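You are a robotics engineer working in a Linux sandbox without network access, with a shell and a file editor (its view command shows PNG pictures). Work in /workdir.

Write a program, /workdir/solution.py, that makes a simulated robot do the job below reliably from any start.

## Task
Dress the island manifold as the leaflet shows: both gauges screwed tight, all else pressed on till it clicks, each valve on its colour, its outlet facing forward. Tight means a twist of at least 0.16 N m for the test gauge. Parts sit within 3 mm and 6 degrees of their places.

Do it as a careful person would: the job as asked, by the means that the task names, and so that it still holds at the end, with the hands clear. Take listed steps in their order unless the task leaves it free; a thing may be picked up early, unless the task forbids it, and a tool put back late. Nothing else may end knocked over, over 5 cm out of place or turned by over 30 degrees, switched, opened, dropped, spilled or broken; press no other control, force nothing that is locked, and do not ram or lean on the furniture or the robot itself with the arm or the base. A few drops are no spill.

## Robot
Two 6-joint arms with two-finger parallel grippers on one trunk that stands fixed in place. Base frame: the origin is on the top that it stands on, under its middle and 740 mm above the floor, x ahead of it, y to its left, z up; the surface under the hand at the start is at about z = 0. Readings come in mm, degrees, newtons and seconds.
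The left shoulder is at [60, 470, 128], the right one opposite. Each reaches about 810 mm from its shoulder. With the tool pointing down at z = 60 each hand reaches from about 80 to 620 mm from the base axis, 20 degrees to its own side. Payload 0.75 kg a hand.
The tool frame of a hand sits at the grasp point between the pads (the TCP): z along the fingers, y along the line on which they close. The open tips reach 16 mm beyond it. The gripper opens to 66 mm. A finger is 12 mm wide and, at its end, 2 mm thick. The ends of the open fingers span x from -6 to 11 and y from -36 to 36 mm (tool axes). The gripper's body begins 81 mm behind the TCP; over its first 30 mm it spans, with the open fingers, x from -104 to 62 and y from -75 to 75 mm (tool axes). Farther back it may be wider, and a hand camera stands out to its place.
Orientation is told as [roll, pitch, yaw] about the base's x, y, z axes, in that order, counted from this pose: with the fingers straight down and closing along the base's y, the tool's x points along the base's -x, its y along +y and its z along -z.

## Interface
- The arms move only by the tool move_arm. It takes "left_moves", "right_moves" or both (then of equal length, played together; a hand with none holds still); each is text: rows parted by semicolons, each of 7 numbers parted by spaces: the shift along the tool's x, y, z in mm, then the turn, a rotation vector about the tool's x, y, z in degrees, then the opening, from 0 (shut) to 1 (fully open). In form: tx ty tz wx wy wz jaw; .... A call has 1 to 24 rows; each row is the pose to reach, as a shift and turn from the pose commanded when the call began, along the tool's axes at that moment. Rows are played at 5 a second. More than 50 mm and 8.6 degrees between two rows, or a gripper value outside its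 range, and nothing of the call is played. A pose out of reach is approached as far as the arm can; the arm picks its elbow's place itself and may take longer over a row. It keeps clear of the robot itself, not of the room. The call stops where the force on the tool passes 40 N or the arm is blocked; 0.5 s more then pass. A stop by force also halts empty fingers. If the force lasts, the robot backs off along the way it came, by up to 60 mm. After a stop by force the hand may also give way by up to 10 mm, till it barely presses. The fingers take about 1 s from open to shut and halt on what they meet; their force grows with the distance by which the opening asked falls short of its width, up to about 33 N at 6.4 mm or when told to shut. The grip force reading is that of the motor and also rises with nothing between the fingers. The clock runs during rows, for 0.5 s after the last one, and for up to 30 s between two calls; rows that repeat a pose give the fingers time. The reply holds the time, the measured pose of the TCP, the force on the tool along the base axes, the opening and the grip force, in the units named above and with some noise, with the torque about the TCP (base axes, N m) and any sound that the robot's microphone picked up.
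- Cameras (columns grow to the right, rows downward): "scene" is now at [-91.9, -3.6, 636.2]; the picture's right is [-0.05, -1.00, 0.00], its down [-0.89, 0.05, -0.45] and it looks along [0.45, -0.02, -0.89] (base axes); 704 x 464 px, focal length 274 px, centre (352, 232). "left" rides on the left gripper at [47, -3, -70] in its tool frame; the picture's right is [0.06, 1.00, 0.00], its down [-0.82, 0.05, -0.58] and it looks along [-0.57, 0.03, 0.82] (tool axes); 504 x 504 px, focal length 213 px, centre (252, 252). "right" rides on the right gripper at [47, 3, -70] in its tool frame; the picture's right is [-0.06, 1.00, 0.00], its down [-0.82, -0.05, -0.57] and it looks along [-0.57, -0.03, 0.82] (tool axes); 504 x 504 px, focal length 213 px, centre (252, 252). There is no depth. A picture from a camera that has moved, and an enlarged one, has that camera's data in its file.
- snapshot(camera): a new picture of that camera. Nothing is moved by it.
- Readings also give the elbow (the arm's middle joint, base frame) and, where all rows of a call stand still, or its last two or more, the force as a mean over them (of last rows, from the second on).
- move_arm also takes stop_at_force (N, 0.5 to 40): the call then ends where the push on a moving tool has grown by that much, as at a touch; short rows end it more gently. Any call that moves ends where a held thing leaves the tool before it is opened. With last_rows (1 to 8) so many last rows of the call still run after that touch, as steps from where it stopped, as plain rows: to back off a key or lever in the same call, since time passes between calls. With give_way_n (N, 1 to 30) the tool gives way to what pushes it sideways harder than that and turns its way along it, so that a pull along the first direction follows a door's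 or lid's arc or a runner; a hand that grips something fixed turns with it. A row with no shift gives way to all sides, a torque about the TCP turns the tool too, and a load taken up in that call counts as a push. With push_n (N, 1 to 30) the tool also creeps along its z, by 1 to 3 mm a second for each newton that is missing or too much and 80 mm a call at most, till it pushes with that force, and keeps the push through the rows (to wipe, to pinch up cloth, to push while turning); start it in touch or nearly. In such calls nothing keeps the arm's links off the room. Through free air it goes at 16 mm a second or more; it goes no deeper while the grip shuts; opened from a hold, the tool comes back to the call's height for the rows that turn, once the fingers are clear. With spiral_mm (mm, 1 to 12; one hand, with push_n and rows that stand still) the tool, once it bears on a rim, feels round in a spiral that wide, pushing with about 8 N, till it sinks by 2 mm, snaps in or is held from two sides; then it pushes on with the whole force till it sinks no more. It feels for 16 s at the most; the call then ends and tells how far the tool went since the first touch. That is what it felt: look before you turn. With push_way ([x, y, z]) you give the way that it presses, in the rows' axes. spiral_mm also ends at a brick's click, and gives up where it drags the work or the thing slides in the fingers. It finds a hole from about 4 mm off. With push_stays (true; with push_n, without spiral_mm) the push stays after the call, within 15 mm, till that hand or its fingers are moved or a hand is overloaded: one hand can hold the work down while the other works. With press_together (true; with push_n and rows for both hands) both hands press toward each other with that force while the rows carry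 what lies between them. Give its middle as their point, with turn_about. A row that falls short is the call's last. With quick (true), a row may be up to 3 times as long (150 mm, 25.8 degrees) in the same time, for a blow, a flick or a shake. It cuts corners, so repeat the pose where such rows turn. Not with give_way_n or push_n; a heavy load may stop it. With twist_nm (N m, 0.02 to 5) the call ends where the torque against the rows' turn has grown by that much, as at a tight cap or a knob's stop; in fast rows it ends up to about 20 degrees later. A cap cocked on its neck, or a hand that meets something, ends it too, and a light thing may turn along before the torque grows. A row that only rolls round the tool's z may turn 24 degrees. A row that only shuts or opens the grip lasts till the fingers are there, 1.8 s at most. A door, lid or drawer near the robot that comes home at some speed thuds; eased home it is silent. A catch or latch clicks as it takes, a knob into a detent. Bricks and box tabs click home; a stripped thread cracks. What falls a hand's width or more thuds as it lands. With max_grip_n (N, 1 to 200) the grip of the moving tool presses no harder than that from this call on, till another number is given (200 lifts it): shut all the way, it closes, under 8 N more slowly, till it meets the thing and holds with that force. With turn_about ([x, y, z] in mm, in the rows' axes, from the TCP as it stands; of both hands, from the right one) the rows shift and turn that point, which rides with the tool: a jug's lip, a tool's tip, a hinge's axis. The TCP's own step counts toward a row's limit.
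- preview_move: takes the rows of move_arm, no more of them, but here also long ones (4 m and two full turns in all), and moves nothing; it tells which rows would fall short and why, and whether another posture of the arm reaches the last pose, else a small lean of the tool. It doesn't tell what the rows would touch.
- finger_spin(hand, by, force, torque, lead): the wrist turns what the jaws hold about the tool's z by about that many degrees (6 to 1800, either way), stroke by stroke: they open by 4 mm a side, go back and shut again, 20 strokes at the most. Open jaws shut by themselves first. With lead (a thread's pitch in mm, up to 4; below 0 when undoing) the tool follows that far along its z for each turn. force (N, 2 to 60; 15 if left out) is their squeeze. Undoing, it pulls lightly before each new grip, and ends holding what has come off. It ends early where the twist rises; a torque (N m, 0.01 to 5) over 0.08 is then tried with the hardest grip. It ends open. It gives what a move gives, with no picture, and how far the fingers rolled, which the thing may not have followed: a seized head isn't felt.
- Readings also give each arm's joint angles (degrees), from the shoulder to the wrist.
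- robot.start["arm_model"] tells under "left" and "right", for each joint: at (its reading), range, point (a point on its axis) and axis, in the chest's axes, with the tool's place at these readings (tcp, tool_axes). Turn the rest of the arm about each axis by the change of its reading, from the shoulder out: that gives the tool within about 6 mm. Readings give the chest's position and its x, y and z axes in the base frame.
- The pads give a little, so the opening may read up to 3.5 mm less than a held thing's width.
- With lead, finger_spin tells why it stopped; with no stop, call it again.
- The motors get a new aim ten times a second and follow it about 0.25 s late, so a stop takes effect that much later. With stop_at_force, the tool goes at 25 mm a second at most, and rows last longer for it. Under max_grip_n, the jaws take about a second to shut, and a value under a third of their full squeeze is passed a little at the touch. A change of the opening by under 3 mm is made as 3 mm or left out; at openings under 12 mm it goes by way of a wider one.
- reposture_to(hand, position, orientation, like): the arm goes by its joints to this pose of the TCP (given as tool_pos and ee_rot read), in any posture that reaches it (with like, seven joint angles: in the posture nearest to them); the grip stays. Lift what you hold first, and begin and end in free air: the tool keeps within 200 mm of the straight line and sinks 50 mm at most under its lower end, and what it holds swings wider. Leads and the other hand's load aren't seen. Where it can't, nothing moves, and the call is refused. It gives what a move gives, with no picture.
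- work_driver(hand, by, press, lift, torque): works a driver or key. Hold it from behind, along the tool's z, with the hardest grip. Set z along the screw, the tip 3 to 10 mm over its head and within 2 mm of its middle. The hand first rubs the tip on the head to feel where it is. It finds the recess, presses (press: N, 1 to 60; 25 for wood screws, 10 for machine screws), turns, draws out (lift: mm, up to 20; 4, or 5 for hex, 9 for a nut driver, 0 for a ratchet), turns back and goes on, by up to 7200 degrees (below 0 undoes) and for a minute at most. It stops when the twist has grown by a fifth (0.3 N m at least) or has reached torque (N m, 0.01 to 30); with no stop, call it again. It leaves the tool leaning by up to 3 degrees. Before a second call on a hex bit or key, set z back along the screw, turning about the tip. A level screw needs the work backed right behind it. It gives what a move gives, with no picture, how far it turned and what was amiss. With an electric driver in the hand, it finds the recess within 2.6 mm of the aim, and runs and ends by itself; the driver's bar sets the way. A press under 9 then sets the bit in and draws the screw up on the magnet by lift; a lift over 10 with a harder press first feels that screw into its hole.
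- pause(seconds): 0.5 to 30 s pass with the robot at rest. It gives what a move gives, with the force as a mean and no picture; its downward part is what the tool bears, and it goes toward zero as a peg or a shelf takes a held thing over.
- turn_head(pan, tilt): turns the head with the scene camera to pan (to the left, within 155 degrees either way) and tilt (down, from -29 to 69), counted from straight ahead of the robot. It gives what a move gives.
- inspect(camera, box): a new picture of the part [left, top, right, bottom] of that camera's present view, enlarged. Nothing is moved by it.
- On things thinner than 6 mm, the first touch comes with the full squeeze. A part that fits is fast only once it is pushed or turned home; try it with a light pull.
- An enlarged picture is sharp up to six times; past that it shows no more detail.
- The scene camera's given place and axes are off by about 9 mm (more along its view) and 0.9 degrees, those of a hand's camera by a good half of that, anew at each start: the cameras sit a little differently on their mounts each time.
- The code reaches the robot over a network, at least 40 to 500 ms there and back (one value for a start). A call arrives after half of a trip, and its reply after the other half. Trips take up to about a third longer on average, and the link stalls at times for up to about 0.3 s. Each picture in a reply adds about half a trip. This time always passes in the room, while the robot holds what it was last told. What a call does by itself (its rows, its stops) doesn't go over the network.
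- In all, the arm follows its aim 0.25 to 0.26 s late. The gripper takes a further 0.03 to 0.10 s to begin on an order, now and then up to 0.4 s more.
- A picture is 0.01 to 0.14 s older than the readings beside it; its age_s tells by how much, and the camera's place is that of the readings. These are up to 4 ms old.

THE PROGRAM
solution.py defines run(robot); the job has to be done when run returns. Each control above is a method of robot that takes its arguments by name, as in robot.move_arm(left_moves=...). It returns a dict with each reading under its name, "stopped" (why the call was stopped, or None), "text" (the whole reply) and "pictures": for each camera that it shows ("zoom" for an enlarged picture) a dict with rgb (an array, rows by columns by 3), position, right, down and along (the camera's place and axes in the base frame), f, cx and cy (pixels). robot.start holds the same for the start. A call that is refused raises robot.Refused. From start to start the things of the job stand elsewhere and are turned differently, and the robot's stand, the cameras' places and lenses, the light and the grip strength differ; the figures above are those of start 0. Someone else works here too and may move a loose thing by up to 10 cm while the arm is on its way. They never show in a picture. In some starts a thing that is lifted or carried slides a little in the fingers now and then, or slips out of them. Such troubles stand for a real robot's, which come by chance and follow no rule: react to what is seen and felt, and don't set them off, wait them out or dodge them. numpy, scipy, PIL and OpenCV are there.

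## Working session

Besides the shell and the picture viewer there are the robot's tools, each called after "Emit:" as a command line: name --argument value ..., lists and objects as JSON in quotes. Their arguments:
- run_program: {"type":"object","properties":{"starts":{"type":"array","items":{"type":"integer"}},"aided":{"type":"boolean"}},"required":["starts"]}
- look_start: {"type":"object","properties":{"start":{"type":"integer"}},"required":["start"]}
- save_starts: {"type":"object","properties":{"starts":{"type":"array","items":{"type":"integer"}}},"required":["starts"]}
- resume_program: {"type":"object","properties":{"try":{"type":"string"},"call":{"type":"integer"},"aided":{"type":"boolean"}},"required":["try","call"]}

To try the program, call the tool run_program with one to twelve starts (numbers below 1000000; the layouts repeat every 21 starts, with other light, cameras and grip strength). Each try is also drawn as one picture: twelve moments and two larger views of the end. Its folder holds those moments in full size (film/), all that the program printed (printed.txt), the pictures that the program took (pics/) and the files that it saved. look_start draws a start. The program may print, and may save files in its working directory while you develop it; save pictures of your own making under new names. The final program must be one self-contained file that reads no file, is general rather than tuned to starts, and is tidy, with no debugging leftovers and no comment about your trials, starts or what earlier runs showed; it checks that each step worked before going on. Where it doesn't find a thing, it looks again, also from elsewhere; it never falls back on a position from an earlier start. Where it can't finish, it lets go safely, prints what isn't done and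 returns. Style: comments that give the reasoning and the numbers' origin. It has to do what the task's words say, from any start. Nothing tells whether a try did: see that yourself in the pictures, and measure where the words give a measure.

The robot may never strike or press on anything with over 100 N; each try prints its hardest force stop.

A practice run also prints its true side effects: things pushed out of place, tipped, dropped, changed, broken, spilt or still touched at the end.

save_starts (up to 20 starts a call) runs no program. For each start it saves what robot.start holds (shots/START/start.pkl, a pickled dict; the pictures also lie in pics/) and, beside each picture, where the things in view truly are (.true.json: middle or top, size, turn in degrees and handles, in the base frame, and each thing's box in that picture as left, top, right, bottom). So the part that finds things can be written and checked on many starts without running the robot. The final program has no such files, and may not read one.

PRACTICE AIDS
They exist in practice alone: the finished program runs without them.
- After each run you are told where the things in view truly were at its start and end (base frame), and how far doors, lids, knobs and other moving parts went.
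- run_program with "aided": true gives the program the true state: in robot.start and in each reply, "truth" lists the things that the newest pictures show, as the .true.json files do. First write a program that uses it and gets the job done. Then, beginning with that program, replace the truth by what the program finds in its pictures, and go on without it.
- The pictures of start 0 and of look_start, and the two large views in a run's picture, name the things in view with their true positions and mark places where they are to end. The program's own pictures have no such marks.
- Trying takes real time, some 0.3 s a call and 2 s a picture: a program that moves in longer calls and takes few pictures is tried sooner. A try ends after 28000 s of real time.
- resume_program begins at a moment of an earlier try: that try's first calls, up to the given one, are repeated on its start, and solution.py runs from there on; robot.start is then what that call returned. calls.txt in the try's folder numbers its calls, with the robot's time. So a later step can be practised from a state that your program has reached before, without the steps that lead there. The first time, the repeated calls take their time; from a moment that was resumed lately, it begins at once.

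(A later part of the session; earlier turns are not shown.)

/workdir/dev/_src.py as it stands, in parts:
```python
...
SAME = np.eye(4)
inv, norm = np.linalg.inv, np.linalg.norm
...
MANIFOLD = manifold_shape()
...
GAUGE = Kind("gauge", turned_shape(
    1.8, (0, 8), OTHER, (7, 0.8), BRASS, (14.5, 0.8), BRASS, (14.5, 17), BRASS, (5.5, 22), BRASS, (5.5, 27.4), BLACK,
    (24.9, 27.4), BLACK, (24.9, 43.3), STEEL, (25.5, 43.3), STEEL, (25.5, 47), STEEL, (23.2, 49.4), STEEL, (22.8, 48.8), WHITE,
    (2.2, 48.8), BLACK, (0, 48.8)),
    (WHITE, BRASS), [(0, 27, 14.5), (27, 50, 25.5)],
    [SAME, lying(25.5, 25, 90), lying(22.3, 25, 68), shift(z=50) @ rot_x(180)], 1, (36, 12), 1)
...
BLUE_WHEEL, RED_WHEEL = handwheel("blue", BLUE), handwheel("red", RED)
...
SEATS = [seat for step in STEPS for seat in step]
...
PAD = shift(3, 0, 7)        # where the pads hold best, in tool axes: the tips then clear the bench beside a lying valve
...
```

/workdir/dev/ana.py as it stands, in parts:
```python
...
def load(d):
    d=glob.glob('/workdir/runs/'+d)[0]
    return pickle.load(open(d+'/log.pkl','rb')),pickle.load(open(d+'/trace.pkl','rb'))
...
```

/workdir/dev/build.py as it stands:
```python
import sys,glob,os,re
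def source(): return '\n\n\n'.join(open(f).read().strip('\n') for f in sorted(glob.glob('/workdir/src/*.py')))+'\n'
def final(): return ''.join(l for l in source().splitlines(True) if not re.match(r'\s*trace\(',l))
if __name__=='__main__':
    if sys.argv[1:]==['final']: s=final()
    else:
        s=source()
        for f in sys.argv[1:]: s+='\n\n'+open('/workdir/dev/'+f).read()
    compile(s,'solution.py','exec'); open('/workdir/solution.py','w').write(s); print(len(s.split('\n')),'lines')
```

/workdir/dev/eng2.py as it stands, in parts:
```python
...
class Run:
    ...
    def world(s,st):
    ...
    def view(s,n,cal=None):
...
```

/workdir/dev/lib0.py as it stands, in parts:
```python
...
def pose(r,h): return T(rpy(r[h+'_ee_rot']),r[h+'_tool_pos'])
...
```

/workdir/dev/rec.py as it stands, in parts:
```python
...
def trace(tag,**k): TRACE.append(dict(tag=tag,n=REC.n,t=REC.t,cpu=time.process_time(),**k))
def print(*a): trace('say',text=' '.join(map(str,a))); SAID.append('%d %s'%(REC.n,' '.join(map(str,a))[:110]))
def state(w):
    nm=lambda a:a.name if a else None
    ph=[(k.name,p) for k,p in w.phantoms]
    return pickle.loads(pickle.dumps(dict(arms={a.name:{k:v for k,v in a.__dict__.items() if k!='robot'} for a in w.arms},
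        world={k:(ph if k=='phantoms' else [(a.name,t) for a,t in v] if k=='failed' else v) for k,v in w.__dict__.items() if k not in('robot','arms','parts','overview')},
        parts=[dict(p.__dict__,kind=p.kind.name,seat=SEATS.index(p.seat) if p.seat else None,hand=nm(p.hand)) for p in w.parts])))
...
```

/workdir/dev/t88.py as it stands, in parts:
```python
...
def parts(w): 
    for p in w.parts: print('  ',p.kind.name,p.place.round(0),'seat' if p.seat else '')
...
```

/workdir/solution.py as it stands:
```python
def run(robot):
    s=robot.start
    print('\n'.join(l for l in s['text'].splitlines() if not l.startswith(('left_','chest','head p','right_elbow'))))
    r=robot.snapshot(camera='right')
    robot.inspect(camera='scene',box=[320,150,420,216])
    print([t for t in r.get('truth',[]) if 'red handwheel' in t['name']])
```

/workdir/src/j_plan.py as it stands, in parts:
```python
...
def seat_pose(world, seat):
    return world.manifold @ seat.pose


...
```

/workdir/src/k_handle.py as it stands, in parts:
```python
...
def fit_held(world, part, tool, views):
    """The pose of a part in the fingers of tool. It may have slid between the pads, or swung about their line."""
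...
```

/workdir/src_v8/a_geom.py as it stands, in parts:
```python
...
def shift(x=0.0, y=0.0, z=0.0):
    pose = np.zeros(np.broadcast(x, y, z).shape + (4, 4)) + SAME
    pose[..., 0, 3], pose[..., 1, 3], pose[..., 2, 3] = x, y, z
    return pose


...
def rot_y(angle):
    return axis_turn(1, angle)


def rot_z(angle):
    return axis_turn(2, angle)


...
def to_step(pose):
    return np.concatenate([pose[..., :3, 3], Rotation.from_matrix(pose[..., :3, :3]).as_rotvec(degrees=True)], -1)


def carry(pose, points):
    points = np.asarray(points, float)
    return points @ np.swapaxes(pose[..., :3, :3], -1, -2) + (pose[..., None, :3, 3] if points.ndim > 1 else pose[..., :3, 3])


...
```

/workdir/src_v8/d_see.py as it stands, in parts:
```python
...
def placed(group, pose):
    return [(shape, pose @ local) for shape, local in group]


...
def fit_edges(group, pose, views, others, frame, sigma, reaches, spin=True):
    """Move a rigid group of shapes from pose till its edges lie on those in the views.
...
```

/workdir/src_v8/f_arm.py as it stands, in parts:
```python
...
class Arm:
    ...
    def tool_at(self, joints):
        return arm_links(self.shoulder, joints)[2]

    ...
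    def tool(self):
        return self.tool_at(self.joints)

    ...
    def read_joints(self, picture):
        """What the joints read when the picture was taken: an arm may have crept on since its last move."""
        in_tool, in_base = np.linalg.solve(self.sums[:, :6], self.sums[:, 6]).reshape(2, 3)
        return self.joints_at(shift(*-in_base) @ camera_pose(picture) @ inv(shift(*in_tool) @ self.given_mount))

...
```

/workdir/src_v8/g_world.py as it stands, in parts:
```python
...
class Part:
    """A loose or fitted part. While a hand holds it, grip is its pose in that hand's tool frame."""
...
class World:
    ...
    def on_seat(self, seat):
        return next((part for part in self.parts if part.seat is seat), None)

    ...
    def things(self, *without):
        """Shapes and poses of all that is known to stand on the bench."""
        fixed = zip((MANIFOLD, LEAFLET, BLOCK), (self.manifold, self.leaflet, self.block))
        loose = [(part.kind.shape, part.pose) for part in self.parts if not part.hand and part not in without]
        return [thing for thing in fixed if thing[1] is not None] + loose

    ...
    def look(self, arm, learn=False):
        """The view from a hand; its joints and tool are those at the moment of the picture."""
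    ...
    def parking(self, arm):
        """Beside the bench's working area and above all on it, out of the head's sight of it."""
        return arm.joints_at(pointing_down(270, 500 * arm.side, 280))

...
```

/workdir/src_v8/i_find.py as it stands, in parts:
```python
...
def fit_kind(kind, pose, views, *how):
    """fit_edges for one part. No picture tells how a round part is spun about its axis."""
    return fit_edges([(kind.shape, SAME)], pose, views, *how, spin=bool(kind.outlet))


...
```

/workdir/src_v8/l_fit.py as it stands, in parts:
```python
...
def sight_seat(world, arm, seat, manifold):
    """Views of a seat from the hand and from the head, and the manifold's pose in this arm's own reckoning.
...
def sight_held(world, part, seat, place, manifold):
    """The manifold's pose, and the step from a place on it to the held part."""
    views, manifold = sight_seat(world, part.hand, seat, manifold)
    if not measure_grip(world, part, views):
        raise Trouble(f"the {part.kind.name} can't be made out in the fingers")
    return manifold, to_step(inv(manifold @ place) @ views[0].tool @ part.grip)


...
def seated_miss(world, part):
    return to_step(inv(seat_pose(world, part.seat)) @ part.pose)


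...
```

Emit:
resume_program --try "046_start122" --call 799 --aided true

```text
start 122: the program ran to its end; ended at 1789 s after 2 calls; force stops 0; side effects: mf wheel red is still touched; picture: runs/048_start122/film.png
truly, at the start (base frame, mm): red banded valve middle [512.0, 302.0, 12.0], turned -142.0 degrees; red handwheel middle [74.0, -266.0, 10.0], turned -17.0 degrees; yellow banded valve middle [225.0, 446.0, 12.0], turned -158.0 degrees; red handwheel middle [207.0, -81.0, 10.0], turned -50.0 degrees; blue banded valve middle [137.0, 157.0, 12.0], turned 122.0 degrees; green banded valve middle [162.0, 335.0, 12.0], turned -163.0 degrees; blue handwheel middle [151.0, -326.0, 10.0], turned 51.0 degrees; white banded valve middle [481.0, 428.0, 12.0], turned 9.0 degrees; blue handwheel middle [285.0, -432.0, 10.0], turned 74.0 degrees; test gauge middle [396.0, -263.0, 25.0], turned -87.0 degrees; water hammer arrester middle [300.0, 337.0, 13.0], turned -99.0 degrees; red supply pipe middle [405.0, 324.0, 61.0], turned -85.0 degrees; test gauge middle [437.0, -159.0, 25.0], turned 176.0 degrees; water hammer arrester middle [266.0, -211.0, 13.0], turned 12.0 degrees; blue supply pipe middle [410.0, 268.0, 61.0], turned -85.0 degrees; brass stop end middle [318.0, -368.0, 16.0], turned -137.0 degrees
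truly, at the end (base frame, mm): red banded valve middle [355.0, -25.0, 98.0], turned -90.0 degrees; red handwheel middle [359.0, -24.0, 139.0], turned 95.0 degrees; yellow banded valve middle [355.0, -85.0, 98.0], turned -90.0 degrees; red handwheel middle [207.0, -81.0, 10.0], turned -50.0 degrees; blue banded valve middle [271.0, -25.0, 98.0], turned -90.0 degrees; blue handwheel middle [387.0, -495.0, 10.0], turned 75.0 degrees; green banded valve middle [270.0, -85.0, 98.0], turned -90.0 degrees; blue handwheel middle [151.0, -326.0, 10.0], turned 51.0 degrees; white banded valve middle [271.0, -145.0, 98.0], turned -92.0 degrees; blue handwheel middle [285.0, -432.0, 10.0], turned 74.0 degrees; test gauge middle [278.0, 100.0, 91.0], turned 153.0 degrees; water hammer arrester middle [362.0, 35.0, 113.0], turned 166.0 degrees; red supply pipe middle [362.0, 160.0, 121.0], turned -77.0 degrees; test gauge middle [362.0, 100.0, 91.0], turned -111.0 degrees; water hammer arrester middle [278.0, 35.0, 113.0], turned 111.0 degrees; blue supply pipe middle [278.0, 160.0, 121.0], turned 144.0 degrees
4.34 times; it has an f, cx and cy of its own
[{'name': 'red handwheel', 'centre': [359.0, -24.0, 139.0], 'size': [34.0, 34.0, 19.0], 'yaw': 95.0, 'tilt': 2, 'foot_top_z': [129.0, 150.0]}, {'name': 'red handwheel', 'centre': [207.0, -81.0, 10.0], 'size': [34.0, 34.0, 19.0], 'yaw': -50.0, 'tilt': 0, 'foot_top_z': [0.0, 19.0]}]
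```

```bash
cd /workdir; cp final_v2.py solution.py; cat src/h_measure.py; sed -n 95,224p src/d_see.py
```

```text
# --------------------------------------------------------------------------------------------------
# Measuring the manifold, and by it the errors of the arms and the cameras.
# --------------------------------------------------------------------------------------------------


def search_bench(view, points, materials, signs, around, reach, turn, step):
    """The pose within reach mm and turn degrees of around at which the points have their materials (sign -1: have not)."""
    shifts = grid(span(reach, step), span(reach, step), [0])[:, None]
    best = []
    for yaw in span(turn, step / 3):
        votes = np.sum(signs * evidence(view, carry(around @ rot_z(yaw), points) + shifts, materials)[0], 1)
        best.append((votes.max(), shift(*shifts[votes.argmax(), 0]) @ around @ rot_z(yaw)))
    return max(best, key=lambda found: found[0])[1]


def search_turn(view, pose, turn):
    """The manifold's rough pose in the view of a camera that may be turned by up to so many degrees."""
    points, materials, _ = skin(MANIFOLD, carry(inv(pose), view.eye), 70)
    turns = view.pose @ from_step(grid([0], [0], [0], *[span(turn, 1.75)] * 3)) @ inv(view.pose)
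    return turns[evidence(view, carry(turns @ pose, points), materials)[0].sum(1).argmax()] @ pose


def fit_manifold(world, view, pose, reaches, sigma=(15, 15, 15, 5, 5, 5)):
    """The manifold's pose as this view has it."""
    fitted = [(part.kind.shape, inv(world.manifold) @ part.pose) for part in world.parts if part.seat]
    load = [(part.kind.shape, part.hand.tool @ part.grip) for part in world.parts if part.hand]
    return fit_edges([(MANIFOLD, SAME)], pose, [view], placed(fitted, pose) + load, pose @ shift(z=50), sigma, reaches)


def sight_manifold(world):
    """Its rough pose, from the head, whose own place is known to a centimetre only; None if it doesn't show."""
    whole = world.look_scene()
    pose = shift(330)                                       # the middle of where both arms reach
    for reach, turn, step in ((200, 30, 10), (12, 4, 3)):
        points, materials, _ = skin(MANIFOLD, carry(inv(pose), whole.eye), 50)
        pose = search_bench(whole, points, materials, 1, pose, reach, turn, step)
    close = world.look_scene(carry(pose, (0, 0, 40)), (250, 140))
    fit = fit_edges([(MANIFOLD, SAME)], pose, [close], [], pose, (15, 15, 8, 1, 1, 4), (8, 4, 2, 1.5))
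    return fit.pose if fit.share > 0.4 else None


def find_manifold(world):
    """With the head as it stands, or else turned a little: its picture is wide enough to hold the bench all the same."""
    for turn in (None, {"pan": 0, "tilt": 55}, {"pan": 8, "tilt": 62}, {"pan": -8, "tilt": 62}):
        if turn:
            world.robot.turn_head(**turn)
        if (pose := sight_manifold(world)) is not None:
            return pose
    raise Trouble("the manifold is not in sight")


def find_leaflet(world):
    whole = world.look_scene()
    others = [(MANIFOLD, world.manifold)]
    whole.cover(others + whole.screens)
    # White things stand behind it too, so its outline counts: white just inside of its sides and foot, none outside.
    rim = np.r_[grid((-235, -220, -200, -185, 185, 200, 220, 235), range(15, 240, 25)),
                grid(range(-180, 181, 20), (-25, -10, 10, 25))]
    inside = (np.abs(rim[:, 0]) < 210) & (rim[:, 1] > 0)
    points = carry(LEAFLET_SHEET, np.c_[0 * rim[:, 0], rim])
    pose = search_bench(whole, points, WHITE, np.where(inside, 1, -1), world.manifold @ shift(220), 150, 24, 10)
    return fit_edges([(LEAFLET, SAME)], pose, [whole], others, pose, (20, 20, 0.1, 0.1, 0.1, 8), (20, 10, 6, 4)).pose


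def flat(pose):
    return shift(*pose[:2, 3]) @ rot_z(bearing(*pose[:2, 0]))


def looking_at(arm, target, distance, yaw, tilt=0.0, roll=0.0):
    """Tool poses whose camera has target in the middle of its picture; at yaw 0 it looks away from the shoulder."""
    x, y, z = np.moveaxis(np.asarray(target, float), -1, 0)
    outward = bearing(x - arm.shoulder[0, 3], y - arm.shoulder[1, 3])
    return (shift(x, y, z) @ rot_z(outward + yaw) @ rot_y(-tilt) @ rot_x(roll) @ rot_y(180)
            @ shift(*np.moveaxis(-np.multiply.outer(distance, arm.mount[:3, 2]) - arm.mount[:3, 3], -1, 0)))


def stations(world, arm, count):
    """Joint angles from which the hand sees the manifold, spread as widely as can be over all joints."""
    x, y, distance, yaw, tilt, roll = grid((-40, 60), (-20, 60, 140), (230, 290),
                                           range(-150, 151, 30), (-24, -8, 10), (-18, 0, 18)).T
    target = carry(world.manifold, np.c_[x, y * arm.side, 50 + 0 * x])
    tools = looking_at(arm, target, distance, yaw, tilt, roll)
    joints = arm.joints_at(tools)
    # The arm is not measured yet and may be 25 mm from where it reads.
    joints = joints[(joint_room(joints) > 6) & (tools[:, 2, 3] > 160) & (tools[:, 2, 2] < -0.85)]
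    joints = joints[world.room(arm, joints, world.solids(), FULL_GAP) >= 30]
    spread = joints / joints.std(0)
    chosen = [norm(spread - spread.mean(0), axis=1).argmin()]
    while len(chosen) < count:
        chosen.append(norm(spread[:, None] - spread[chosen], axis=2).min(1).argmax())
    return sorted(joints[chosen], key=lambda station: station[5])


def adjust(world, sightings):
    """Solve for the manifold's place, the joints' offsets and the cameras' mounts; returns each sighting's misfit."""
    # What to expect of them, from the robot's description: the manifold, then joints and mount of each arm.
    sigma = np.r_[30, 30, 5, [1.5, 1.5, 1.5, 3, 3, 3, 6, 6, 10, 0.5, 0.5, 0.5] * 2]
    first = world.manifold

    def misfits(values):
        world.manifold = first @ shift(*values[:2]) @ rot_z(values[2])
        for arm, own in zip(world.arms, values[3:].reshape(2, 12)):
            arm.offsets, arm.mount = own[:6], arm.given_mount @ from_step(own[6:])
        poses = [inv(world.manifold) @ view.arm.tool_at(view.read + view.arm.offsets) @ view.arm.mount @ seen
                 for view, seen in sightings]
        # Flexing that offsets can't express leaves about 0.7 mm and 0.25 degrees.
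        return to_step(shift(z=-50) @ np.array(poses) @ shift(z=50)) / (0.7, 0.7, 0.7, 0.25, 0.25, 0.25)

    solved = least_squares(lambda scaled: np.r_[misfits(scaled * sigma).ravel(), scaled], np.zeros(27), loss="soft_l1", f_scale=2)
    return np.sqrt(np.mean(misfits(solved.x * sigma) ** 2, 1))


def register(world, view, seen):
    """Correct a view's pose, given where it has the manifold."""
    fix = world.manifold @ inv(seen)
    view.pose = fix @ view.pose
    view.screens = [(shape, pose if shape is STAND else fix @ pose) for shape, pose in view.screens]


def calibrate(world):
    """Returns the hands' views, which also show what lies close to the manifold."""
    seen = find_manifold(world)
    world.manifold = flat(seen)
    world.leaflet = find_leaflet(world)
    sightings = []
    for arm in world.arms:
        good = 0
        for station in stations(world, arm, 7):
            world.travel(arm, station)
            view = world.look(arm, learn=True)
            fit = fit_manifold(world, view, search_turn(view, world.manifold, 7), (12, 6, 3, 1.5))
            if fit.share > 0.45 and fit.count > 150:
                sightings.append((view, inv(view.pose) @ fit.pose))
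                adjust(world, sightings)
                good += 1
        world.park(arm)
        if good < 4:
            raise Trouble(f"the {arm.name} hand doesn't see the manifold well")
    world.scene_fix = world.manifold @ inv(seen) @ world.scene_fix
    world.leaflet = find_leaflet(world)
    for view, seen in sightings:
        register(world, view, view.pose @ seen)
    return [view for view, _ in sightings]
        ways.append(way @ pose[:3, :3].T * shape.spacing)
    points, ways = np.concatenate(points), np.concatenate(ways)
    pixels = view.project(points)
    along = view.project(points + ways) - pixels
    # Samples closer than 3 px tell nothing new: thin them out evenly.
    keep = view.holds(pixels, 4) & (np.arange(len(points)) * 0.618034 % 1 < norm(along, axis=1) / 3)
    points, ways, pixels, normals = points[keep], ways[keep], pixels[keep], unit(along[keep] @ [[0, 1], [-1, 0]])
    beside = pixels[:, None] + normals[:, None] * np.array([-2.2, -0.6, 0.6, 2.2])[:, None]
    hits = cast_all(things + others + view.screens, view.eye, view.rays(beside.reshape(-1, 2)))
    depth, material, owner = (values.reshape(-1, 4) for values in hits)
    material[material == OTHER] = WOOD
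    front = np.where(depth[:, 1] < depth[:, 2], 1, 2)[:, None]
    distance = norm(points - view.eye, axis=1)
    # Beside an edge that runs along the line of sight, the depth changes that much faster.
    slant = np.maximum(np.sin(np.radians(angle_between(ways, points - view.eye))), 0.2)
    shows = ((np.abs(np.take_along_axis(depth, front, 1)[:, 0] - distance) * slant < 2 + 6 * np.sqrt(distance / view.focal))
             & (np.take_along_axis(owner, front, 1)[:, 0] < len(things)) & ((distance - depth.min(1)) * slant < 14)
             & (material[:, 0] == material[:, 1]) & (material[:, 2] == material[:, 3]) & (material[:, 1] != material[:, 2]))
    return points[shows], normals[shows], material[shows, 1:3]


def find_edges(view, pixels, normals, materials, reach):
    """Search up to reach px along each normal for a colour step between the two materials; NaN for none."""
    steps = np.arange(-reach - 3, reach + 4)
    line = pixels[:, None] + normals[:, None] * steps[:, None]
    aside = (normals @ [[0, 1.2], [-1.2, 0]])[:, None]
    colour = sum(cv2.remap(view.colour, np.float32(line + side * aside), None, cv2.INTER_LINEAR,
                           borderMode=cv2.BORDER_REPLICATE) for side in (-1, 0, 1)) / 3
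    bins = colour_bins(colour)
    vote = np.clip(LIKELIHOOD[materials[:, :1], bins] - LIKELIHOOD[materials[:, 1:], bins], -2, 2) / 2
    before = (vote[:, :-6] + vote[:, 1:-5]) / 2
    after = (vote[:, 5:-1] + vote[:, 6:]) / 2
    slope = norm(colour[:, 2:] - colour[:, :-2], axis=2)
    left, here, right = slope[:, 1:-3], slope[:, 2:-2], slope[:, 3:-1]
    score = before - after + here / (here.max(1, keepdims=True) + 0.02) - 0.7 * (steps[3:-3] / reach) ** 2
    score[(here < left) | (here < right) | (here < 0.04) | (before - after < 0.7)] = -np.inf
    rows, best = np.arange(len(pixels)), score.argmax(1)
    left, here, right = left[rows, best], here[rows, best], right[rows, best]
    offset = best - reach + 0.5 * (left - right) / np.minimum(left - 2 * here + right, -1e-6)
    return np.where(np.isfinite(score[rows, best]), offset, np.nan)


class Fit:
    """A fitted pose, the share of the expected edges that were found in place, and their number."""

    def __init__(self, pose, share, count):
        self.pose, self.share, self.count = pose, share, count


def fit_edges(group, pose, views, others, frame, sigma, reaches, spin=True):
    """Move a rigid group of shapes from pose till its edges lie on those in the views.

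    sigma is how far it may be off: three shifts along and three turns about the axes of frame. reaches are the search
    lengths of the rounds, in mm at the group. Without spin, it isn't turned about its own z."""
    first, step, prior = pose, np.zeros(6), np.diag(1 / np.square(sigma, dtype=float))
    if not spin:
        axis = pose[:3, 2] @ frame[:3, :3]
        prior[3:, 3:] += 1e4 * np.outer(axis, axis)
    share, count = 0.0, 0
    for reach_mm in reaches:
        found, expected = [], 0
        for view in views:
            points, normals, materials = expected_edges(placed(group, pose), view, others)
            if len(points) < 6:
                continue
            pixels = view.project(points)
            scale = view.focal / np.median(norm(points - view.eye, axis=1))
            reach = int(np.clip(np.ceil(reach_mm * scale), 2, 40))
            offset = find_edges(view, pixels, normals, materials, reach)
            hit = np.isfinite(offset)
            expected += len(points)
            # An edge is good to half a pixel, and the shapes to 0.12 mm.
            found.append((view, carry(inv(pose), points[hit]), normals[hit], np.sum(pixels * normals, 1)[hit] + offset[hit],
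                          np.hypot(0.5, 0.12 * scale), reach))
        if not expected:
            break
        for tighten in (2, 3, 5, 8):
            moved = frame @ from_step(step)
            information, pull, count = prior.copy(), -prior @ step, 0
            for view, local, normals, target, noise, reach in found:
                points = carry(pose, local)
                miss = target - np.sum(view.project(points) * normals, 1)
                seen = (points - view.eye) @ view.pose[:3, :3]
                slope = np.c_[normals, -np.sum(normals * seen[:, :2], 1) / seen[:, 2]] * view.focal / seen[:, 2:]
                slope = slope @ view.pose[:3, :3].T @ frame[:3, :3]
                jacobian = np.c_[slope, np.radians(np.cross((points - moved[:3, 3]) @ frame[:3, :3], slope))]
                width = max(reach / tighten, 1.3 * noise)
                # Neighbouring samples err alike: count about four as one.
                weight = 1 / (1 + (miss / width) ** 2) ** 2 / (4 * noise ** 2)
                information += jacobian.T @ (jacobian * weight[:, None])
                pull += jacobian.T @ (weight * miss)
                count += np.sum(np.abs(miss) < 2.5 * noise)
            step = step + np.linalg.solve(information, pull)
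            pose = frame @ from_step(step) @ inv(frame) @ first
        share = count / expected
    return Fit(pose, share, count)


def skin(shape, eye, rays_across):
    """Points spread evenly over the shape as seen from eye, their materials and the mm2 that each stands for."""
    way = unit(shape.middle - eye)
    across = unit(np.cross(way, np.eye(3)[np.abs(way).argmin()]))
    pitch = 2.2 * shape.radius / rays_across
    cells = grid(span(1.1 * shape.radius, pitch), span(1.1 * shape.radius, pitch))
    rays = unit(shape.middle + cells[:, :1] * across + cells[:, 1:] * np.cross(way, across) - eye)
    depth, material = shape.cast(eye, rays)
    keep = np.isfinite(depth) & (material != OTHER) & (material != BOARD)
    return eye + rays[keep] * depth[keep, None], material[keep], pitch ** 2


@functools.cache
def far_skin(shape, direction):
    return skin(shape, shape.middle + 500 * unit(np.array(direction)), 20)


def skin_in_view(shape, pose, view):
    """The same for a small thing, in the base frame; kept for directions some 14 degrees apart."""
    direction = unit(carry(inv(pose), view.eye) - shape.middle)
    points, materials, area = far_skin(shape, tuple(np.round(4 * direction)))
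    return carry(pose, points), materials, area


def evidence(view, points, materials):
    """For each point, how much its pixel speaks for its material (0 where it can't be seen), and whether it can."""
    pixels = view.project(points)
    column, row = np.moveaxis(np.clip(pixels + 0.5, 0, view.size - 1).astype(int), -1, 0)
    shows = view.holds(pixels) & (norm(points - view.eye, axis=-1) < view.depth[row // 4, column // 4] + 3)
    return EVIDENCE[materials, view.bins[row, column]] * shows, shows
```

```bash
cd /workdir/dev; export OMP_NUM_THREADS=1 OPENBLAS_NUM_THREADS=1
cat > onlycal.py <<'E'
def dress(w): trace('move',seat='none',state=state(w))
def wind_up(w): pass
E
python3 build.py rec.py onlycal.py
cat > t123.py <<'E'
import ana,glob,os,numpy as np
np.set_printoptions(suppress=True,precision=1,linewidth=170)
rows=[]
for d in sorted(glob.glob('/workdir/runs/035_start*')+glob.glob('/workdir/runs/040_start*')+glob.glob('/workdir/runs/034_start*')):
    L,T=ana.load(os.path.basename(d))
    cur=None
    for t in T:
        if t['tag']=='do':
            cur=dict(run=os.path.basename(d),n=t['n'],kind=t['kind'],ev=[]) if t['what']=='fit_part' else None
            if cur: rows.append(cur)
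        elif cur and t['tag'] in('hover','entered','press','seated'): cur['ev'].append(t)
import pickle; pickle.dump(rows,open('/tmp/fits.pkl','wb'))
for name in('handwheel','valve','arrester','cap','pipe'):
    R=[r for r in rows if name in r['kind']]
    E=np.array([[*e['miss'][:3],e['push']] for r in R for e in r['ev'] if e['tag']=='entered'])
    S=np.array([e['miss'] for r in R for e in r['ev'] if e['tag']=='seated'])
    noclick=[(r['run'],r['n']) for r in R if any(e['tag']=='press' for e in r['ev']) and [e for e in r['ev'] if e['tag']=='press'][-1]['clicks']<1]
    print(name,len(R),'entered z pct',np.percentile(E[:,2],[0,5,50,95,98,100]),'lat',np.percentile(np.hypot(E[:,0],E[:,1]),[50,90,98,100]),'push4',(E[:,3]>0).sum())
    print('   seated lat',np.percentile(np.hypot(S[:,0],S[:,1]),[50,90,98,100]),'z',np.percentile(S[:,2],[0,5,50,95,100]),'noclick',noclick)
E
python3 t123.py
```

```text
2718 lines
handwheel 182 entered z pct [-9.4 -8.  -5.3 -1.4  1.1  1.9] lat [0.8 1.4 2.  3.5] push4 90
   seated lat [0.4 1.  1.4 2.1] z [-6.1 -2.  -0.4  2.1  4.8] noclick []
valve 180 entered z pct [-7.9 -7.2 -5.5 -4.  -3.8 -1.2] lat [0.6 1.2 1.5 2.6] push4 81
   seated lat [0.3 0.7 1.2 1.3] z [-4.6 -1.5 -0.4  0.5  3.4] noclick [('034_start74', 449), ('040_start102', 476), ('040_start103', 440)]
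arrester 72 entered z pct [-10.3  -9.3  -5.6  -3.6  -3.5  -3.3] lat [0.5 1.  1.7 2.4] push4 33
   seated lat [0.4 0.9 1.6 1.9] z [-2.7 -1.9 -0.3  0.4  0.7] noclick []
cap 36 entered z pct [-7.7 -6.9 -5.7 -3.6 -3.1 -2. ] lat [0.5 1.1 1.3 1.4] push4 18
   seated lat [0.3 0.8 1.  1. ] z [-1.4 -1.3 -0.4  1.3  4.8] noclick [('034_start70', 288), ('035_start82', 323), ('040_start112', 282)]
pipe 72 entered z pct [-8.3 -7.4 -5.3 -3.8 -3.5 -2.8] lat [0.4 0.7 1.1 1.3] push4 17
   seated lat [0.2 0.4 0.5 0.5] z [-3.1 -2.3 -1.6 -0.6  0.2] noclick []
```

Emit:
run_program --starts '[122]'

```text
start 122: the program ran to its end; ended at 111 s after 47 calls; force stops 0; side effects: none; picture: runs/049_start122/film.png
truly, at the start (base frame, mm): red banded valve middle [512.0, 302.0, 12.0], turned -142.0 degrees; red handwheel middle [74.0, -266.0, 10.0], turned -17.0 degrees; yellow banded valve middle [225.0, 446.0, 12.0], turned -158.0 degrees; red handwheel middle [207.0, -81.0, 10.0], turned -50.0 degrees; blue banded valve middle [137.0, 157.0, 12.0], turned 122.0 degrees; green banded valve middle [162.0, 335.0, 12.0], turned -163.0 degrees; blue handwheel middle [151.0, -326.0, 10.0], turned 51.0 degrees; white banded valve middle [481.0, 428.0, 12.0], turned 9.0 degrees; blue handwheel middle [285.0, -432.0, 10.0], turned 74.0 degrees; test gauge middle [396.0, -263.0, 25.0], turned -87.0 degrees; water hammer arrester middle [300.0, 337.0, 13.0], turned -99.0 degrees; red supply pipe middle [405.0, 324.0, 61.0], turned -85.0 degrees; test gauge middle [437.0, -159.0, 25.0], turned 176.0 degrees; water hammer arrester middle [266.0, -211.0, 13.0], turned 12.0 degrees; blue supply pipe middle [410.0, 268.0, 61.0], turned -85.0 degrees; brass stop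 end middle [318.0, -368.0, 16.0], turned -137.0 degrees
truly, at the end (base frame, mm): red banded valve middle [512.0, 302.0, 12.0], turned -142.0 degrees; red handwheel middle [74.0, -266.0, 10.0], turned -17.0 degrees; yellow banded valve middle [225.0, 446.0, 12.0], turned -158.0 degrees; red handwheel middle [207.0, -81.0, 10.0], turned -50.0 degrees; blue banded valve middle [137.0, 157.0, 12.0], turned 122.0 degrees; blue handwheel middle [387.0, -495.0, 10.0], turned 75.0 degrees; green banded valve middle [162.0, 335.0, 12.0], turned -163.0 degrees; blue handwheel middle [151.0, -326.0, 10.0], turned 51.0 degrees; white banded valve middle [481.0, 428.0, 12.0], turned 9.0 degrees; blue handwheel middle [285.0, -432.0, 10.0], turned 74.0 degrees; test gauge middle [396.0, -263.0, 25.0], turned -87.0 degrees; water hammer arrester middle [300.0, 337.0, 13.0], turned -99.0 degrees; red supply pipe middle [405.0, 324.0, 61.0], turned -85.0 degrees; test gauge middle [437.0, -159.0, 25.0], turned 176.0 degrees; water hammer arrester middle [266.0, -211.0, 13.0], turned 12.0 degrees; blue supply pipe middle [410.0, 268.0, 61.0], turned -85.0 degrees

calls 47 pics 26 sim 104 cpu 42 real 114
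```

```bash
cd /workdir/dev; export OMP_NUM_THREADS=1 OPENBLAS_NUM_THREADS=1
cat > t124.py <<'E'
import pickle,numpy as np
np.set_printoptions(suppress=True,precision=1,linewidth=170)
rows=pickle.load(open('/tmp/fits.pkl','rb'))
for r in rows:
    if 'handwheel' in r['kind'] and any(e['tag']=='entered' and (e['miss'][2]>-3 or np.hypot(*e['miss'][:2])>1.9) for e in r['ev']):
        s=r['run']+' %d '%r['n']+r['kind'][:4]
        for e in r['ev']:
            if e['tag']=='entered': s+=' E%s F%.0f'%(e['miss'][:3],e['force'][2])
            if e['tag']=='seated': s+=' S%s'%e['miss'][:3]
        P=[e for e in r['ev'] if e['tag']=='press']
        if P: s+=' P z '+' '.join('%.0f'%e['miss'][2] for e in P)+' lat%s'%P[-1]['miss'][:2]
        print(s)
E
python3 t124.py
cat > t125.py <<'E'
from eng2 import *
R=Run('049_start122')
w=R.world([t for t in R.T if t['tag']=='move'][-1]['state'])
print(w.manifold, [ (a.offsets) for a in w.arms])
d='/workdir/runs/046_start122/pics/'
def pic(n):
    p=json.load(open(d+n+'.json')); p['rgb']=np.array(Image.open(d+n+'.png').convert('RGB')); return p
w.parts=[]
for s in SEATS[:12]:
    p=Part(s.kind,seat_pose(w,s)); p.seat=s; w.parts.append(p)
L,A=w.arms
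L.read=L.tool_at(w.parking(L)-L.offsets)
wheel=Part(RED_WHEEL,SAME); w.parts.append(wheel); wheel.hand=A; wheel.width=33.8; A.gap=31
class Rb:
    def snapshot(s,camera): return {'pictures':{camera:s.h}}
    def inspect(s,camera,box): return {'pictures':{'zoom':s.z}}
w.robot=Rb(); w.overview=R.view(R.views[0]['n']) if R.views[0]['camera']=='scene' else [R.view(t['n']) for t in R.views if t['camera']=='scene'][0]
def at(n):
    w.robot.h=pic(n); A.read=A.tool_at(A.read_joints(w.robot.h))
def trace(tag,**k):
    if tag in('held','sight','head'): print('   ',tag,{a:(to_step(inv(w.manifold)@b) if a in('pose','far_pose') and b is not None else b) for a,b in k.items() if a in('share','count','near','pose')}, to_step(k['grip']) if 'grip' in k else '')
import eng2; eng2.trace=trace
if __name__=='__main__':
    at('837_right'); pose=shift(74,-266)@inv(SAME); 
    at('840_right'); v=w.look(A)
    best=None
    for tilt in (0,15,-15):
        wheel.grip=inv(shift(z=12)@rot_y(180+tilt)@inv(PAD)); f=fit_held(w,wheel,v.tool,[v])
        if best is None or f.count>best.count: best=f
    wheel.grip=inv(v.tool)@best.pose; seat=SEATS[12]; m=w.manifold
    for h,z in(('843_right','844_zoom'),('850_right','851_zoom'),('858_right','859_zoom')):
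        at(h); w.robot.z=pic(z)
        m,miss=sight_held(w,wheel,seat,shift(z=seat.depth)@seat.pose,m); print(h,'miss from rim (manifold axes)',miss[:3]*(-1,-1,1),'tool',carry(inv(w.manifold),A.tool[:3,3]))
E
python3 t125.py
```

```text
034_start64 948 blue E[ 0.3 -0.5  1.5] F21 E[-0.9 -0.6  1.8] F15 E[-1.3  1.   1.4] F15 E[ 0.4 -0.9  1. ] F20 E[-0.  -0.6  1.1] F16 E[-0.8  0.9  1.9] F20
034_start67 749 red  E[-1.3 -1.6 -2.7] F5 S[ 0.1 -0.2 -2.2] P z 2 -2 -2 -2 -4 -4 lat[ 0.  -0.4]
034_start68 817 blue E[ 0.6 -0.5 -2. ] F6 E[ 0.7 -1.1 -5.4] F5 S[ 0.  -0.1 -0.6] P z 1 0 0 0 -0 -1 -1 lat[-0.5  1.2]
034_start70 732 red  E[ 0.5 -0.6 -2.9] F4 S[-1.5  0.1 -2.7] P z 4 -1 -2 -2 -2 -2 -2 -3 -3 lat[1.1 0.1]
034_start72 744 red  E[ 0.7 -1.8 -1.9] F8 E[-0.4  0.4 -5.7] F4 S[-0.9 -0.3 -2.3] P z -2 -2 -2 -2 -2 -3 -3 lat[0.6 0. ]
034_start75 929 blue E[ 0.  -1.4 -2.4] F5 E[ 1.2 -1.1 -6.1] F4 S[ 0.2 -1.4 -0.2] P z 1 0 0 0 0 -1 -1 lat[-1.3  1.9]
034_start75 987 blue E[-0.1 -2.6 -3.7] F4 S[ 0.  -0.9  2.3] S[ 0.6 -0.2 -0.5] S[ 0.5  1.3 -0.1] S[ 0.5  0.9 -0.8] S[ 0.3 -0.3 -0.7] S[ 0.2 -0.2 -0.9] S[0.7 0.1 1.9] S[0.9 0.1 2.2] S[-0.3 -0.1 -1.4] S[ 0.1  0.1 -1.7] S[0.5 0.  0.4] S[-0.6  0.  -0.6] S[-0.1  0.1 -0.1] S[-0.3  0.2 -0.1] S[-0.1  0.2  0.2] S[-0.1  0.1 -0.4] S[-0.2  0.1 -0.8] S[-0.2  0.1 -0.7] S[ 0.6 -0.2 -0.6] S[ 0.5  1.3 -0.1] S[ 0.5  0.9 -0.8] S[ 0.3 -0.4 -0.7] S[ 0.2 -0.2 -0.9] P z 3 3 3 3 3 2 2 2 lat[-0.3  1.4]
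035_start104 1014 blue E[-3.4 -0.8  0.3] F12 E[-2.  -0.5  0.6] F13 E[-2.5 -0.1 -5.5] F6 S[ 0.7 -0.2 -0.1] S[ 0.3  0.7 -0.7] S[ 0.2  0.1 -0.1] S[ 0.5 -0.1 -0.1] S[ 0.3 -0.5 -0.5] S[ 0.3 -0.2 -0.6] S[0.9 0.1 3. ] S[0.8 0.1 2.8] S[-0.4 -0.  -1.7] S[-0.1  0.1 -1.9] S[0.4 0.1 0.2] S[-0.1  0.  -0. ] S[-0.2  0.1 -0.3] S[ 0.3  0.7 -0.8] S[ 0.2  0.1 -0.1] S[ 0.5 -0.1 -0. ] S[ 0.3 -0.5 -0.4] S[ 0.3 -0.2 -0.6] P z 5 5 5 5 5 5 5 -1 -2 lat[-0.6 -0.3]
035_start76 823 blue E[-1.3 -0.5 -2.1] F14 E[-0.2  0.1 -4.6] F4 S[ 0.2 -0.3 -0.6] P z 1 1 1 0 -1 -1 lat[-0.1  0.2]
035_start80 834 red  E[ 0.2 -0.8 -1.9] F9 E[ 0.9 -0.3 -6.4] F3 S[ 0.6 -0.6 -0.5] P z 1 1 1 1 1 0 0 0 -0 -1 lat[-0.9  0.4]
035_start81 817 blue E[-0.3 -1.6 -0.4] F14 E[-0.3 -0.5 -4.5] F4 S[ 0.1 -0.5 -0.4] P z 1 1 0 -0 -0 lat[ 0.1 -0. ]
040_start101 866 blue E[ 0.1 -0.8 -2.2] F6 E[ 0.9  0.1 -8.4] F1 S[ 0.2 -0.7 -0.8] P z 0 -0 -0 -0 -1 -1 -1 lat[-0.7  1.6]
040_start102 804 red  E[-1.1  0.1 -2.2] F4 E[-0.5  0.  -5.3] F0 S[-0.1 -0.5 -0.5] P z 0 0 0 -0 -0 -1 -1 lat[0.6 0.2]
040_start103 746 red  E[-1.3  0.3 -2.9] F13 S[-1.1 -0.2 -3.3] P z 1 -1 -1 -1 -1 -1 -2 -2 lat[1.6 1.2]
040_start106 838 blue E[0.  0.8 0.1] F12 E[ 1.2  0.4 -5.8] F6 S[ 0.1 -0.6 -0.5] P z 0 -0 -0 -0 -0 -0 -0 -2 -2 lat[-0.5  1.5]
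040_start107 831 blue E[ 0.3 -1.9 -1.7] F7 E[ 1.  -0.5 -7. ] F1 S[ 0.4 -1.   0.1] P z 1 0 0 0 0 -0 -1 -1 lat[-1.   1.4]
[[  1.    -0.01   0.   324.32]
 [  0.01   1.     0.    10.19]
 [  0.     0.     1.     0.  ]
 [  0.     0.     0.     1.  ]] [array([ 0.27, -0.11, -0.07, -0.54, -0.65,  2.95]), array([ 0.88,  0.38, -0.21, -1.84, -1.86, -1.05])]
    held {'share': np.float64(0.983739837398374), 'count': np.int64(121)} [ -0.54   0.78  18.55   0.   164.47  -1.68]
    held {'share': np.float64(0.9834710743801653), 'count': np.int64(119)} [ -0.78   0.77  18.59   0.22 163.73  -1.65]
    held {'share': np.float64(0.9672131147540983), 'count': np.int64(118)} [ -0.28   0.74  18.5   -0.2  165.26  -1.52]
    head {'share': np.float64(0.8341463414634146), 'count': np.int64(342), 'pose': array([ 0.32, -0.04, -0.27,  0.02,  0.15,  0.02])} 
    sight {'near': (np.float64(0.6997389033942559), np.int64(268)), 'pose': array([ 0.8 , -0.4 ,  0.86, -0.1 , -0.54,  0.  ])} 
    held {'share': np.float64(0.8881118881118881), 'count': np.int64(127)} [ -2.08   0.87  19.04  -0.12 160.8   -1.15]
843_right miss from rim (manifold axes) [ 0.76 -0.45 24.44] tool [ 38.67 -36.15 174.32]
    head {'share': np.float64(0.7827586206896552), 'count': np.int64(227), 'pose': array([ 0.29,  0.  , -0.28,  0.02,  0.14, -0.  ])} 
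    sight {'near': (np.float64(0.7734627831715211), np.int64(239)), 'pose': array([ 0.97, -0.22,  0.82,  0.23, -0.91,  0.04])} 
    held {'share': np.float64(0.8872180451127819), 'count': np.int64(118)} [ -1.74   0.6   19.89  -0.28 163.61  -0.07]
850_right miss from rim (manifold axes) [0.7  0.8  5.26] tool [ 36.55 -35.79 155.64]
    head {'share': np.float64(0.8085808580858086), 'count': np.int64(245), 'pose': array([ 0.42,  0.02, -0.45,  0.  ,  0.13,  0.  ])} 
    sight {'near': (np.float64(0.7786666666666666), np.int64(292)), 'pose': array([ 0.9 ,  0.13,  0.52,  0.52, -0.84,  0.08])} 
    held {'share': np.float64(0.8852459016393442), 'count': np.int64(108)} [ -1.67   0.65  19.01  -0.33 162.47   0.28]
858_right miss from rim (manifold axes) [-1.86  0.59 -2.27] tool [ 35.4  -35.49 146.92]
```

```bash
cd /workdir/dev; export OMP_NUM_THREADS=1 OPENBLAS_NUM_THREADS=1
cat > t126.py <<'E'
# offline: accuracy of the sighting at 'entered' (the part is then known to be on its seat)
from eng2 import *
import eng2,copy
from multiprocessing import Pool
def cases(R):
    out=[]; T=R.T; seat=None
    for i,t in enumerate(T):
        if t['tag']=='do' and t['what']=='fit_part': seat=[s for s in SEATS if s.name==t['args'][0]][0]; prev=None; sights=[]
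        if t['tag']=='sight' and seat: sights.append(t)
        if t['tag']=='entered':
            nxt=[u for u in T[i+1:i+12] if u['tag'] in('press','stroke','sight')][:1]
            if nxt and nxt[0]['tag']=='press' and len(sights)>1:
                out.append((t['n']-1,seat,sights[-2]['pose'],t['miss']))
    return out
def fm(variant):
    def fit_manifold(world, view, pose, reaches, sigma=(15, 15, 15, 5, 5, 5)):
        fitted = [(part.kind.shape, inv(world.manifold) @ part.pose) for part in world.parts if part.seat]
        load = [(part.kind.shape, part.hand.tool @ part.grip) for part in world.parts if part.hand]
        hand=sigma[3]==0.7
        if hand and 'B' in variant: pose=world.manifold; sigma=(3,3,3,.3,.3,.5)
        if hand and 'D' in variant: pose=world.manifold; sigma=(3,3,3,.15,.15,.5)
        if 'A' in variant and hand or 'H' in variant:
            fitted=[(p.kind.shape,p.seat.pose@rot_z(seated_miss(world,p)[5])) for p in world.parts if p.seat and p.home]
            return fit_edges([(MANIFOLD, SAME)]+fitted, pose, [view], load, pose @ shift(z=50), sigma, reaches)
        return fit_edges([(MANIFOLD, SAME)], pose, [view], placed(fitted, pose) + load, pose @ shift(z=50), sigma, reaches)
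    return fit_manifold
def job(a):
    d,variants,what=a; R=Run(d); out=[]
    ov=[R.view(t['n']) for t in R.views[:6] if t['camera']=='scene'][0]
    for n,seat,prev,miss in cases(R):
        if what not in seat.kind.name: continue
        h,z=R.pic(n),R.pic(n+1); row={}
        class Rb:
            def snapshot(s,camera): return {'pictures':{camera:h}}
            def inspect(s,camera,box): return {'pictures':{'zoom':z}}
        for v in variants:
            w=R.world(copy.deepcopy(R.byn[n]['state'])); w.robot=Rb(); w.overview=ov; eng2.fit_manifold=fm(v)
            p=[p for p in w.parts if p.hand][0]
            try: m,ms=sight_held(w,p,seat,shift(z=seat.depth)@seat.pose,prev); row[v]=np.r_[ms[:3]*(-1,-1,1),to_step(inv(w.manifold)@m)[3:5]]
            except Trouble: row[v]=np.full(5,np.nan)
        out.append((os.path.basename(d),n,seat.name,row))
    return out
if __name__=='__main__':
    variants=sys.argv[2].split(','); ds=sum((sorted(glob.glob(f'/workdir/runs/{r}_start*')) for r in sys.argv[3:]),[])
    with Pool(2) as P: res=sum(P.map(job,[(d,variants,sys.argv[1]) for d in ds],1),[])
    pickle.dump(res,open('/tmp/t126_%s.pkl'%sys.argv[1],'wb'))
    for v in variants:
        M=np.array([r[3][v] for r in res]); lat=np.hypot(M[:,0],M[:,1])
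        print(v,len(M),'nan',np.isnan(lat).sum(),'mean',np.nanmean(M,0),'std',np.nanstd(M,0),'lat pct',np.nanpercentile(lat,[50,90,98,100]))
E
time python3 t126.py handwheel O,A,B,AB,D,HB 040
```

```text
O 59 nan 0 mean [-0.02  0.27 -5.42  0.35 -0.16] std [0.65 0.56 1.31 0.32 0.4 ] lat pct [0.88 1.27 1.72 1.86]
A 59 nan 0 mean [-0.14 -0.07 -5.16  0.11 -0.11] std [0.67 0.62 1.49 0.2  0.22] lat pct [0.68 1.46 2.04 2.27]
B 59 nan 0 mean [-0.18  0.04 -5.36  0.15 -0.08] std [0.62 0.54 1.3  0.17 0.2 ] lat pct [0.72 1.24 1.61 1.67]
AB 59 nan 0 mean [-0.18 -0.09 -5.14  0.09 -0.08] std [0.68 0.6  1.49 0.17 0.19] lat pct [0.72 1.46 2.06 2.25]
D 59 nan 0 mean [-0.25 -0.07 -5.23  0.05 -0.03] std [0.64 0.55 1.41 0.06 0.08] lat pct [0.7  1.34 1.58 1.66]
HB 59 nan 0 mean [-0.17 -0.08 -4.86  0.09 -0.08] std [0.62 0.56 1.54 0.17 0.19] lat pct [0.67 1.26 1.81 2.07]
real	6m10.001s
user	10m46.061s
sys	0m16.865s
```

```bash
cd /workdir/dev; export OMP_NUM_THREADS=1 OPENBLAS_NUM_THREADS=1
cat > t127.py <<'E'
from t125 import *
import t126,eng2
eng2.trace=lambda *a,**k:None
for p in w.parts: p.home=True
for var in 'O','A','B','D','AB','HB':
    eng2.fit_manifold=t126.fm(var)
    at('840_right'); v=w.look(A)
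    wheel.grip=inv(shift(z=12)@rot_y(180+15)@inv(PAD)); wheel.grip=inv(v.tool)@fit_held(w,wheel,v.tool,[v]).pose; seat=SEATS[12]; m=w.manifold; s=var
    for h,z in(('843_right','844_zoom'),('850_right','851_zoom'),('858_right','859_zoom')):
        at(h); w.robot.z=pic(z)
        m,miss=sight_held(w,wheel,seat,shift(z=seat.depth)@seat.pose,m); s+='  %s'%(miss[:3]*(-1,-1,1))
    print(s,to_step(inv(w.manifold)@m),to_step(wheel.grip)[:3])
E
python3 t127.py
```

```text
[[  1.    -0.01   0.   324.32]
 [  0.01   1.     0.    10.19]
 [  0.     0.     1.     0.  ]
 [  0.     0.     0.     1.  ]] [array([ 0.27, -0.11, -0.07, -0.54, -0.65,  2.95]), array([ 0.88,  0.38, -0.21, -1.84, -1.86, -1.05])]
O  [ 0.75 -0.5  24.44]  [0.11 0.46 5.37]  [-1.9   0.41 -2.42] [ 0.91  0.01  0.52  0.42 -0.85  0.07] [-1.79  0.72 19.08]
A  [-0.04  0.48 26.31]  [-1.24  1.3   7.61]  [-2.84  1.05 -0.43] [ 0.64  0.17  0.17  0.64 -0.01  0.01] [-0.88  0.64 18.35]
B  [ 0.23 -0.33 25.16]  [-0.73  0.53  6.55]  [-2.3   0.23 -2.1 ] [ 0.73 -0.21  1.06  0.14 -0.37  0.03] [-1.1   0.65 18.54]
D  [ 0.03 -0.22 25.56]  [-0.98  0.38  6.83]  [-2.5   0.25 -1.71] [ 0.66 -0.32  1.25  0.04 -0.13  0.02] [-0.71  0.62 18.16]
AB  [-0.24 -0.03 25.91]  [-1.23  1.27  7.59]  [-2.86  1.   -0.48] [ 0.65  0.1   0.13  0.58 -0.02  0.01] [-0.92  0.62 18.39]
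HB  [ 0.4   0.09 26.85]  [-1.12  1.15  8.19]  [-2.63  1.03 -0.02] [ 0.65  0.1   0.13  0.58 -0.02  0.01] [-0.57  0.67 18.02]
```

```bash
cd /workdir/dev; export OMP_NUM_THREADS=1 OPENBLAS_NUM_THREADS=1
cat > t128.py <<'E'
# offline: accuracy of the sighting just after a part was let go at home
from eng2 import *
import eng2,copy
from multiprocessing import Pool
def cases(R):
    out=[]; seat=None
    for t in R.T:
        if t['tag']=='do': seat=[s for s in SEATS if s.name==t['args'][0]][0] if t['what']=='fit_part' else None; sights=[]
        if t['tag']=='sight' and seat: sights.append(t)
        if t['tag']=='seated' and seat and len(sights)>1: out.append((t['n']-1,seat,sights[-2]['pose'],t['miss'])); seat=None
    return out
def fm(variant,seat):
    def fit_manifold(world, view, pose, reaches, sigma=(15, 15, 15, 5, 5, 5)):
        load = [(part.kind.shape, part.hand.tool @ part.grip) for part in world.parts if part.hand]
        hand=sigma[3]==0.7
        if hand and 'B' in variant: pose=world.manifold; sigma=(3,3,3,.3,.3,.5)
        use=[p for p in world.parts if p.seat and p.home and p.seat is not seat and ('A' in variant and hand or 'H' in variant)]
        rest=[(p.kind.shape, inv(world.manifold) @ p.pose) for p in world.parts if p.seat and p not in use]
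        fitted=[(p.kind.shape,p.seat.pose@rot_z(seated_miss(world,p)[5])) for p in use]
        return fit_edges([(MANIFOLD, SAME)]+fitted, pose, [view], placed(rest,pose)+load, pose @ shift(z=50), sigma, reaches)
    return fit_manifold
def job(a):
    d,variants=a; R=Run(d); out=[]
    ov=[R.view(t['n']) for t in R.views[:6] if t['camera']=='scene'][0]
    for n,seat,prev,miss in cases(R):
        h,z=R.pic(n),R.pic(n+1); row={}
        class Rb:
            def snapshot(s,camera): return {'pictures':{camera:h}}
            def inspect(s,camera,box): return {'pictures':{'zoom':z}}
        for v in variants:
            w=R.world(copy.deepcopy(R.byn[n]['state'])); w.robot=Rb(); w.overview=ov; eng2.fit_manifold=fm(v,seat)
            p=w.on_seat(seat); arm=w.arms[R.byn[n]['camera']=='right']
            if not p.home or seat.kind is GAUGE: break
            t0=time.time(); views,m=sight_seat(w,arm,seat,prev); dt=time.time()-t0; home=m@seat.pose
            f=fit_kind(p.kind,home,views,placed(w.things(p),m@inv(w.manifold)),home,(3,3,4,2,2,8),(4,2,1.2,1))
            row[v]=np.r_[to_step(inv(home)@f.pose)[:3]*(-1,-1,1),to_step(inv(w.manifold)@m)[3:5],dt]
        if row: out.append((os.path.basename(d),n,seat.name,row))
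    return out
if __name__=='__main__':
    variants=sys.argv[1].split(','); ds=sum((sorted(glob.glob(f'/workdir/runs/{r}_start*')) for r in sys.argv[2:]),[])
    with Pool(2) as P: res=sum(P.map(job,[(d,variants) for d in ds],1),[])
    pickle.dump(res,open('/tmp/t128.pkl','wb'))
    for what in 'pipe','cap','arrester','valve','handwheel':
      print(what)
      for v in variants:
        M=np.array([r[3][v] for r in res if what in r[2] and (what=='handwheel' or 'wheel' not in r[2])]); lat=np.hypot(M[:,0],M[:,1])
        print('  %-3s'%v,len(M),'mean',np.mean(M,0),'std',np.std(M,0)[:5],'lat pct',np.percentile(lat,[50,90,100]))
E
time timeout 2000 python3 t128.py O,A,AB,H,HB 040 > /tmp/t128.txt 2>&1; cat /tmp/t128.txt
```

```text
Still running in the background as job /tmp/bash_jobs.1000/5a2681dba90d (pid 13175).
```

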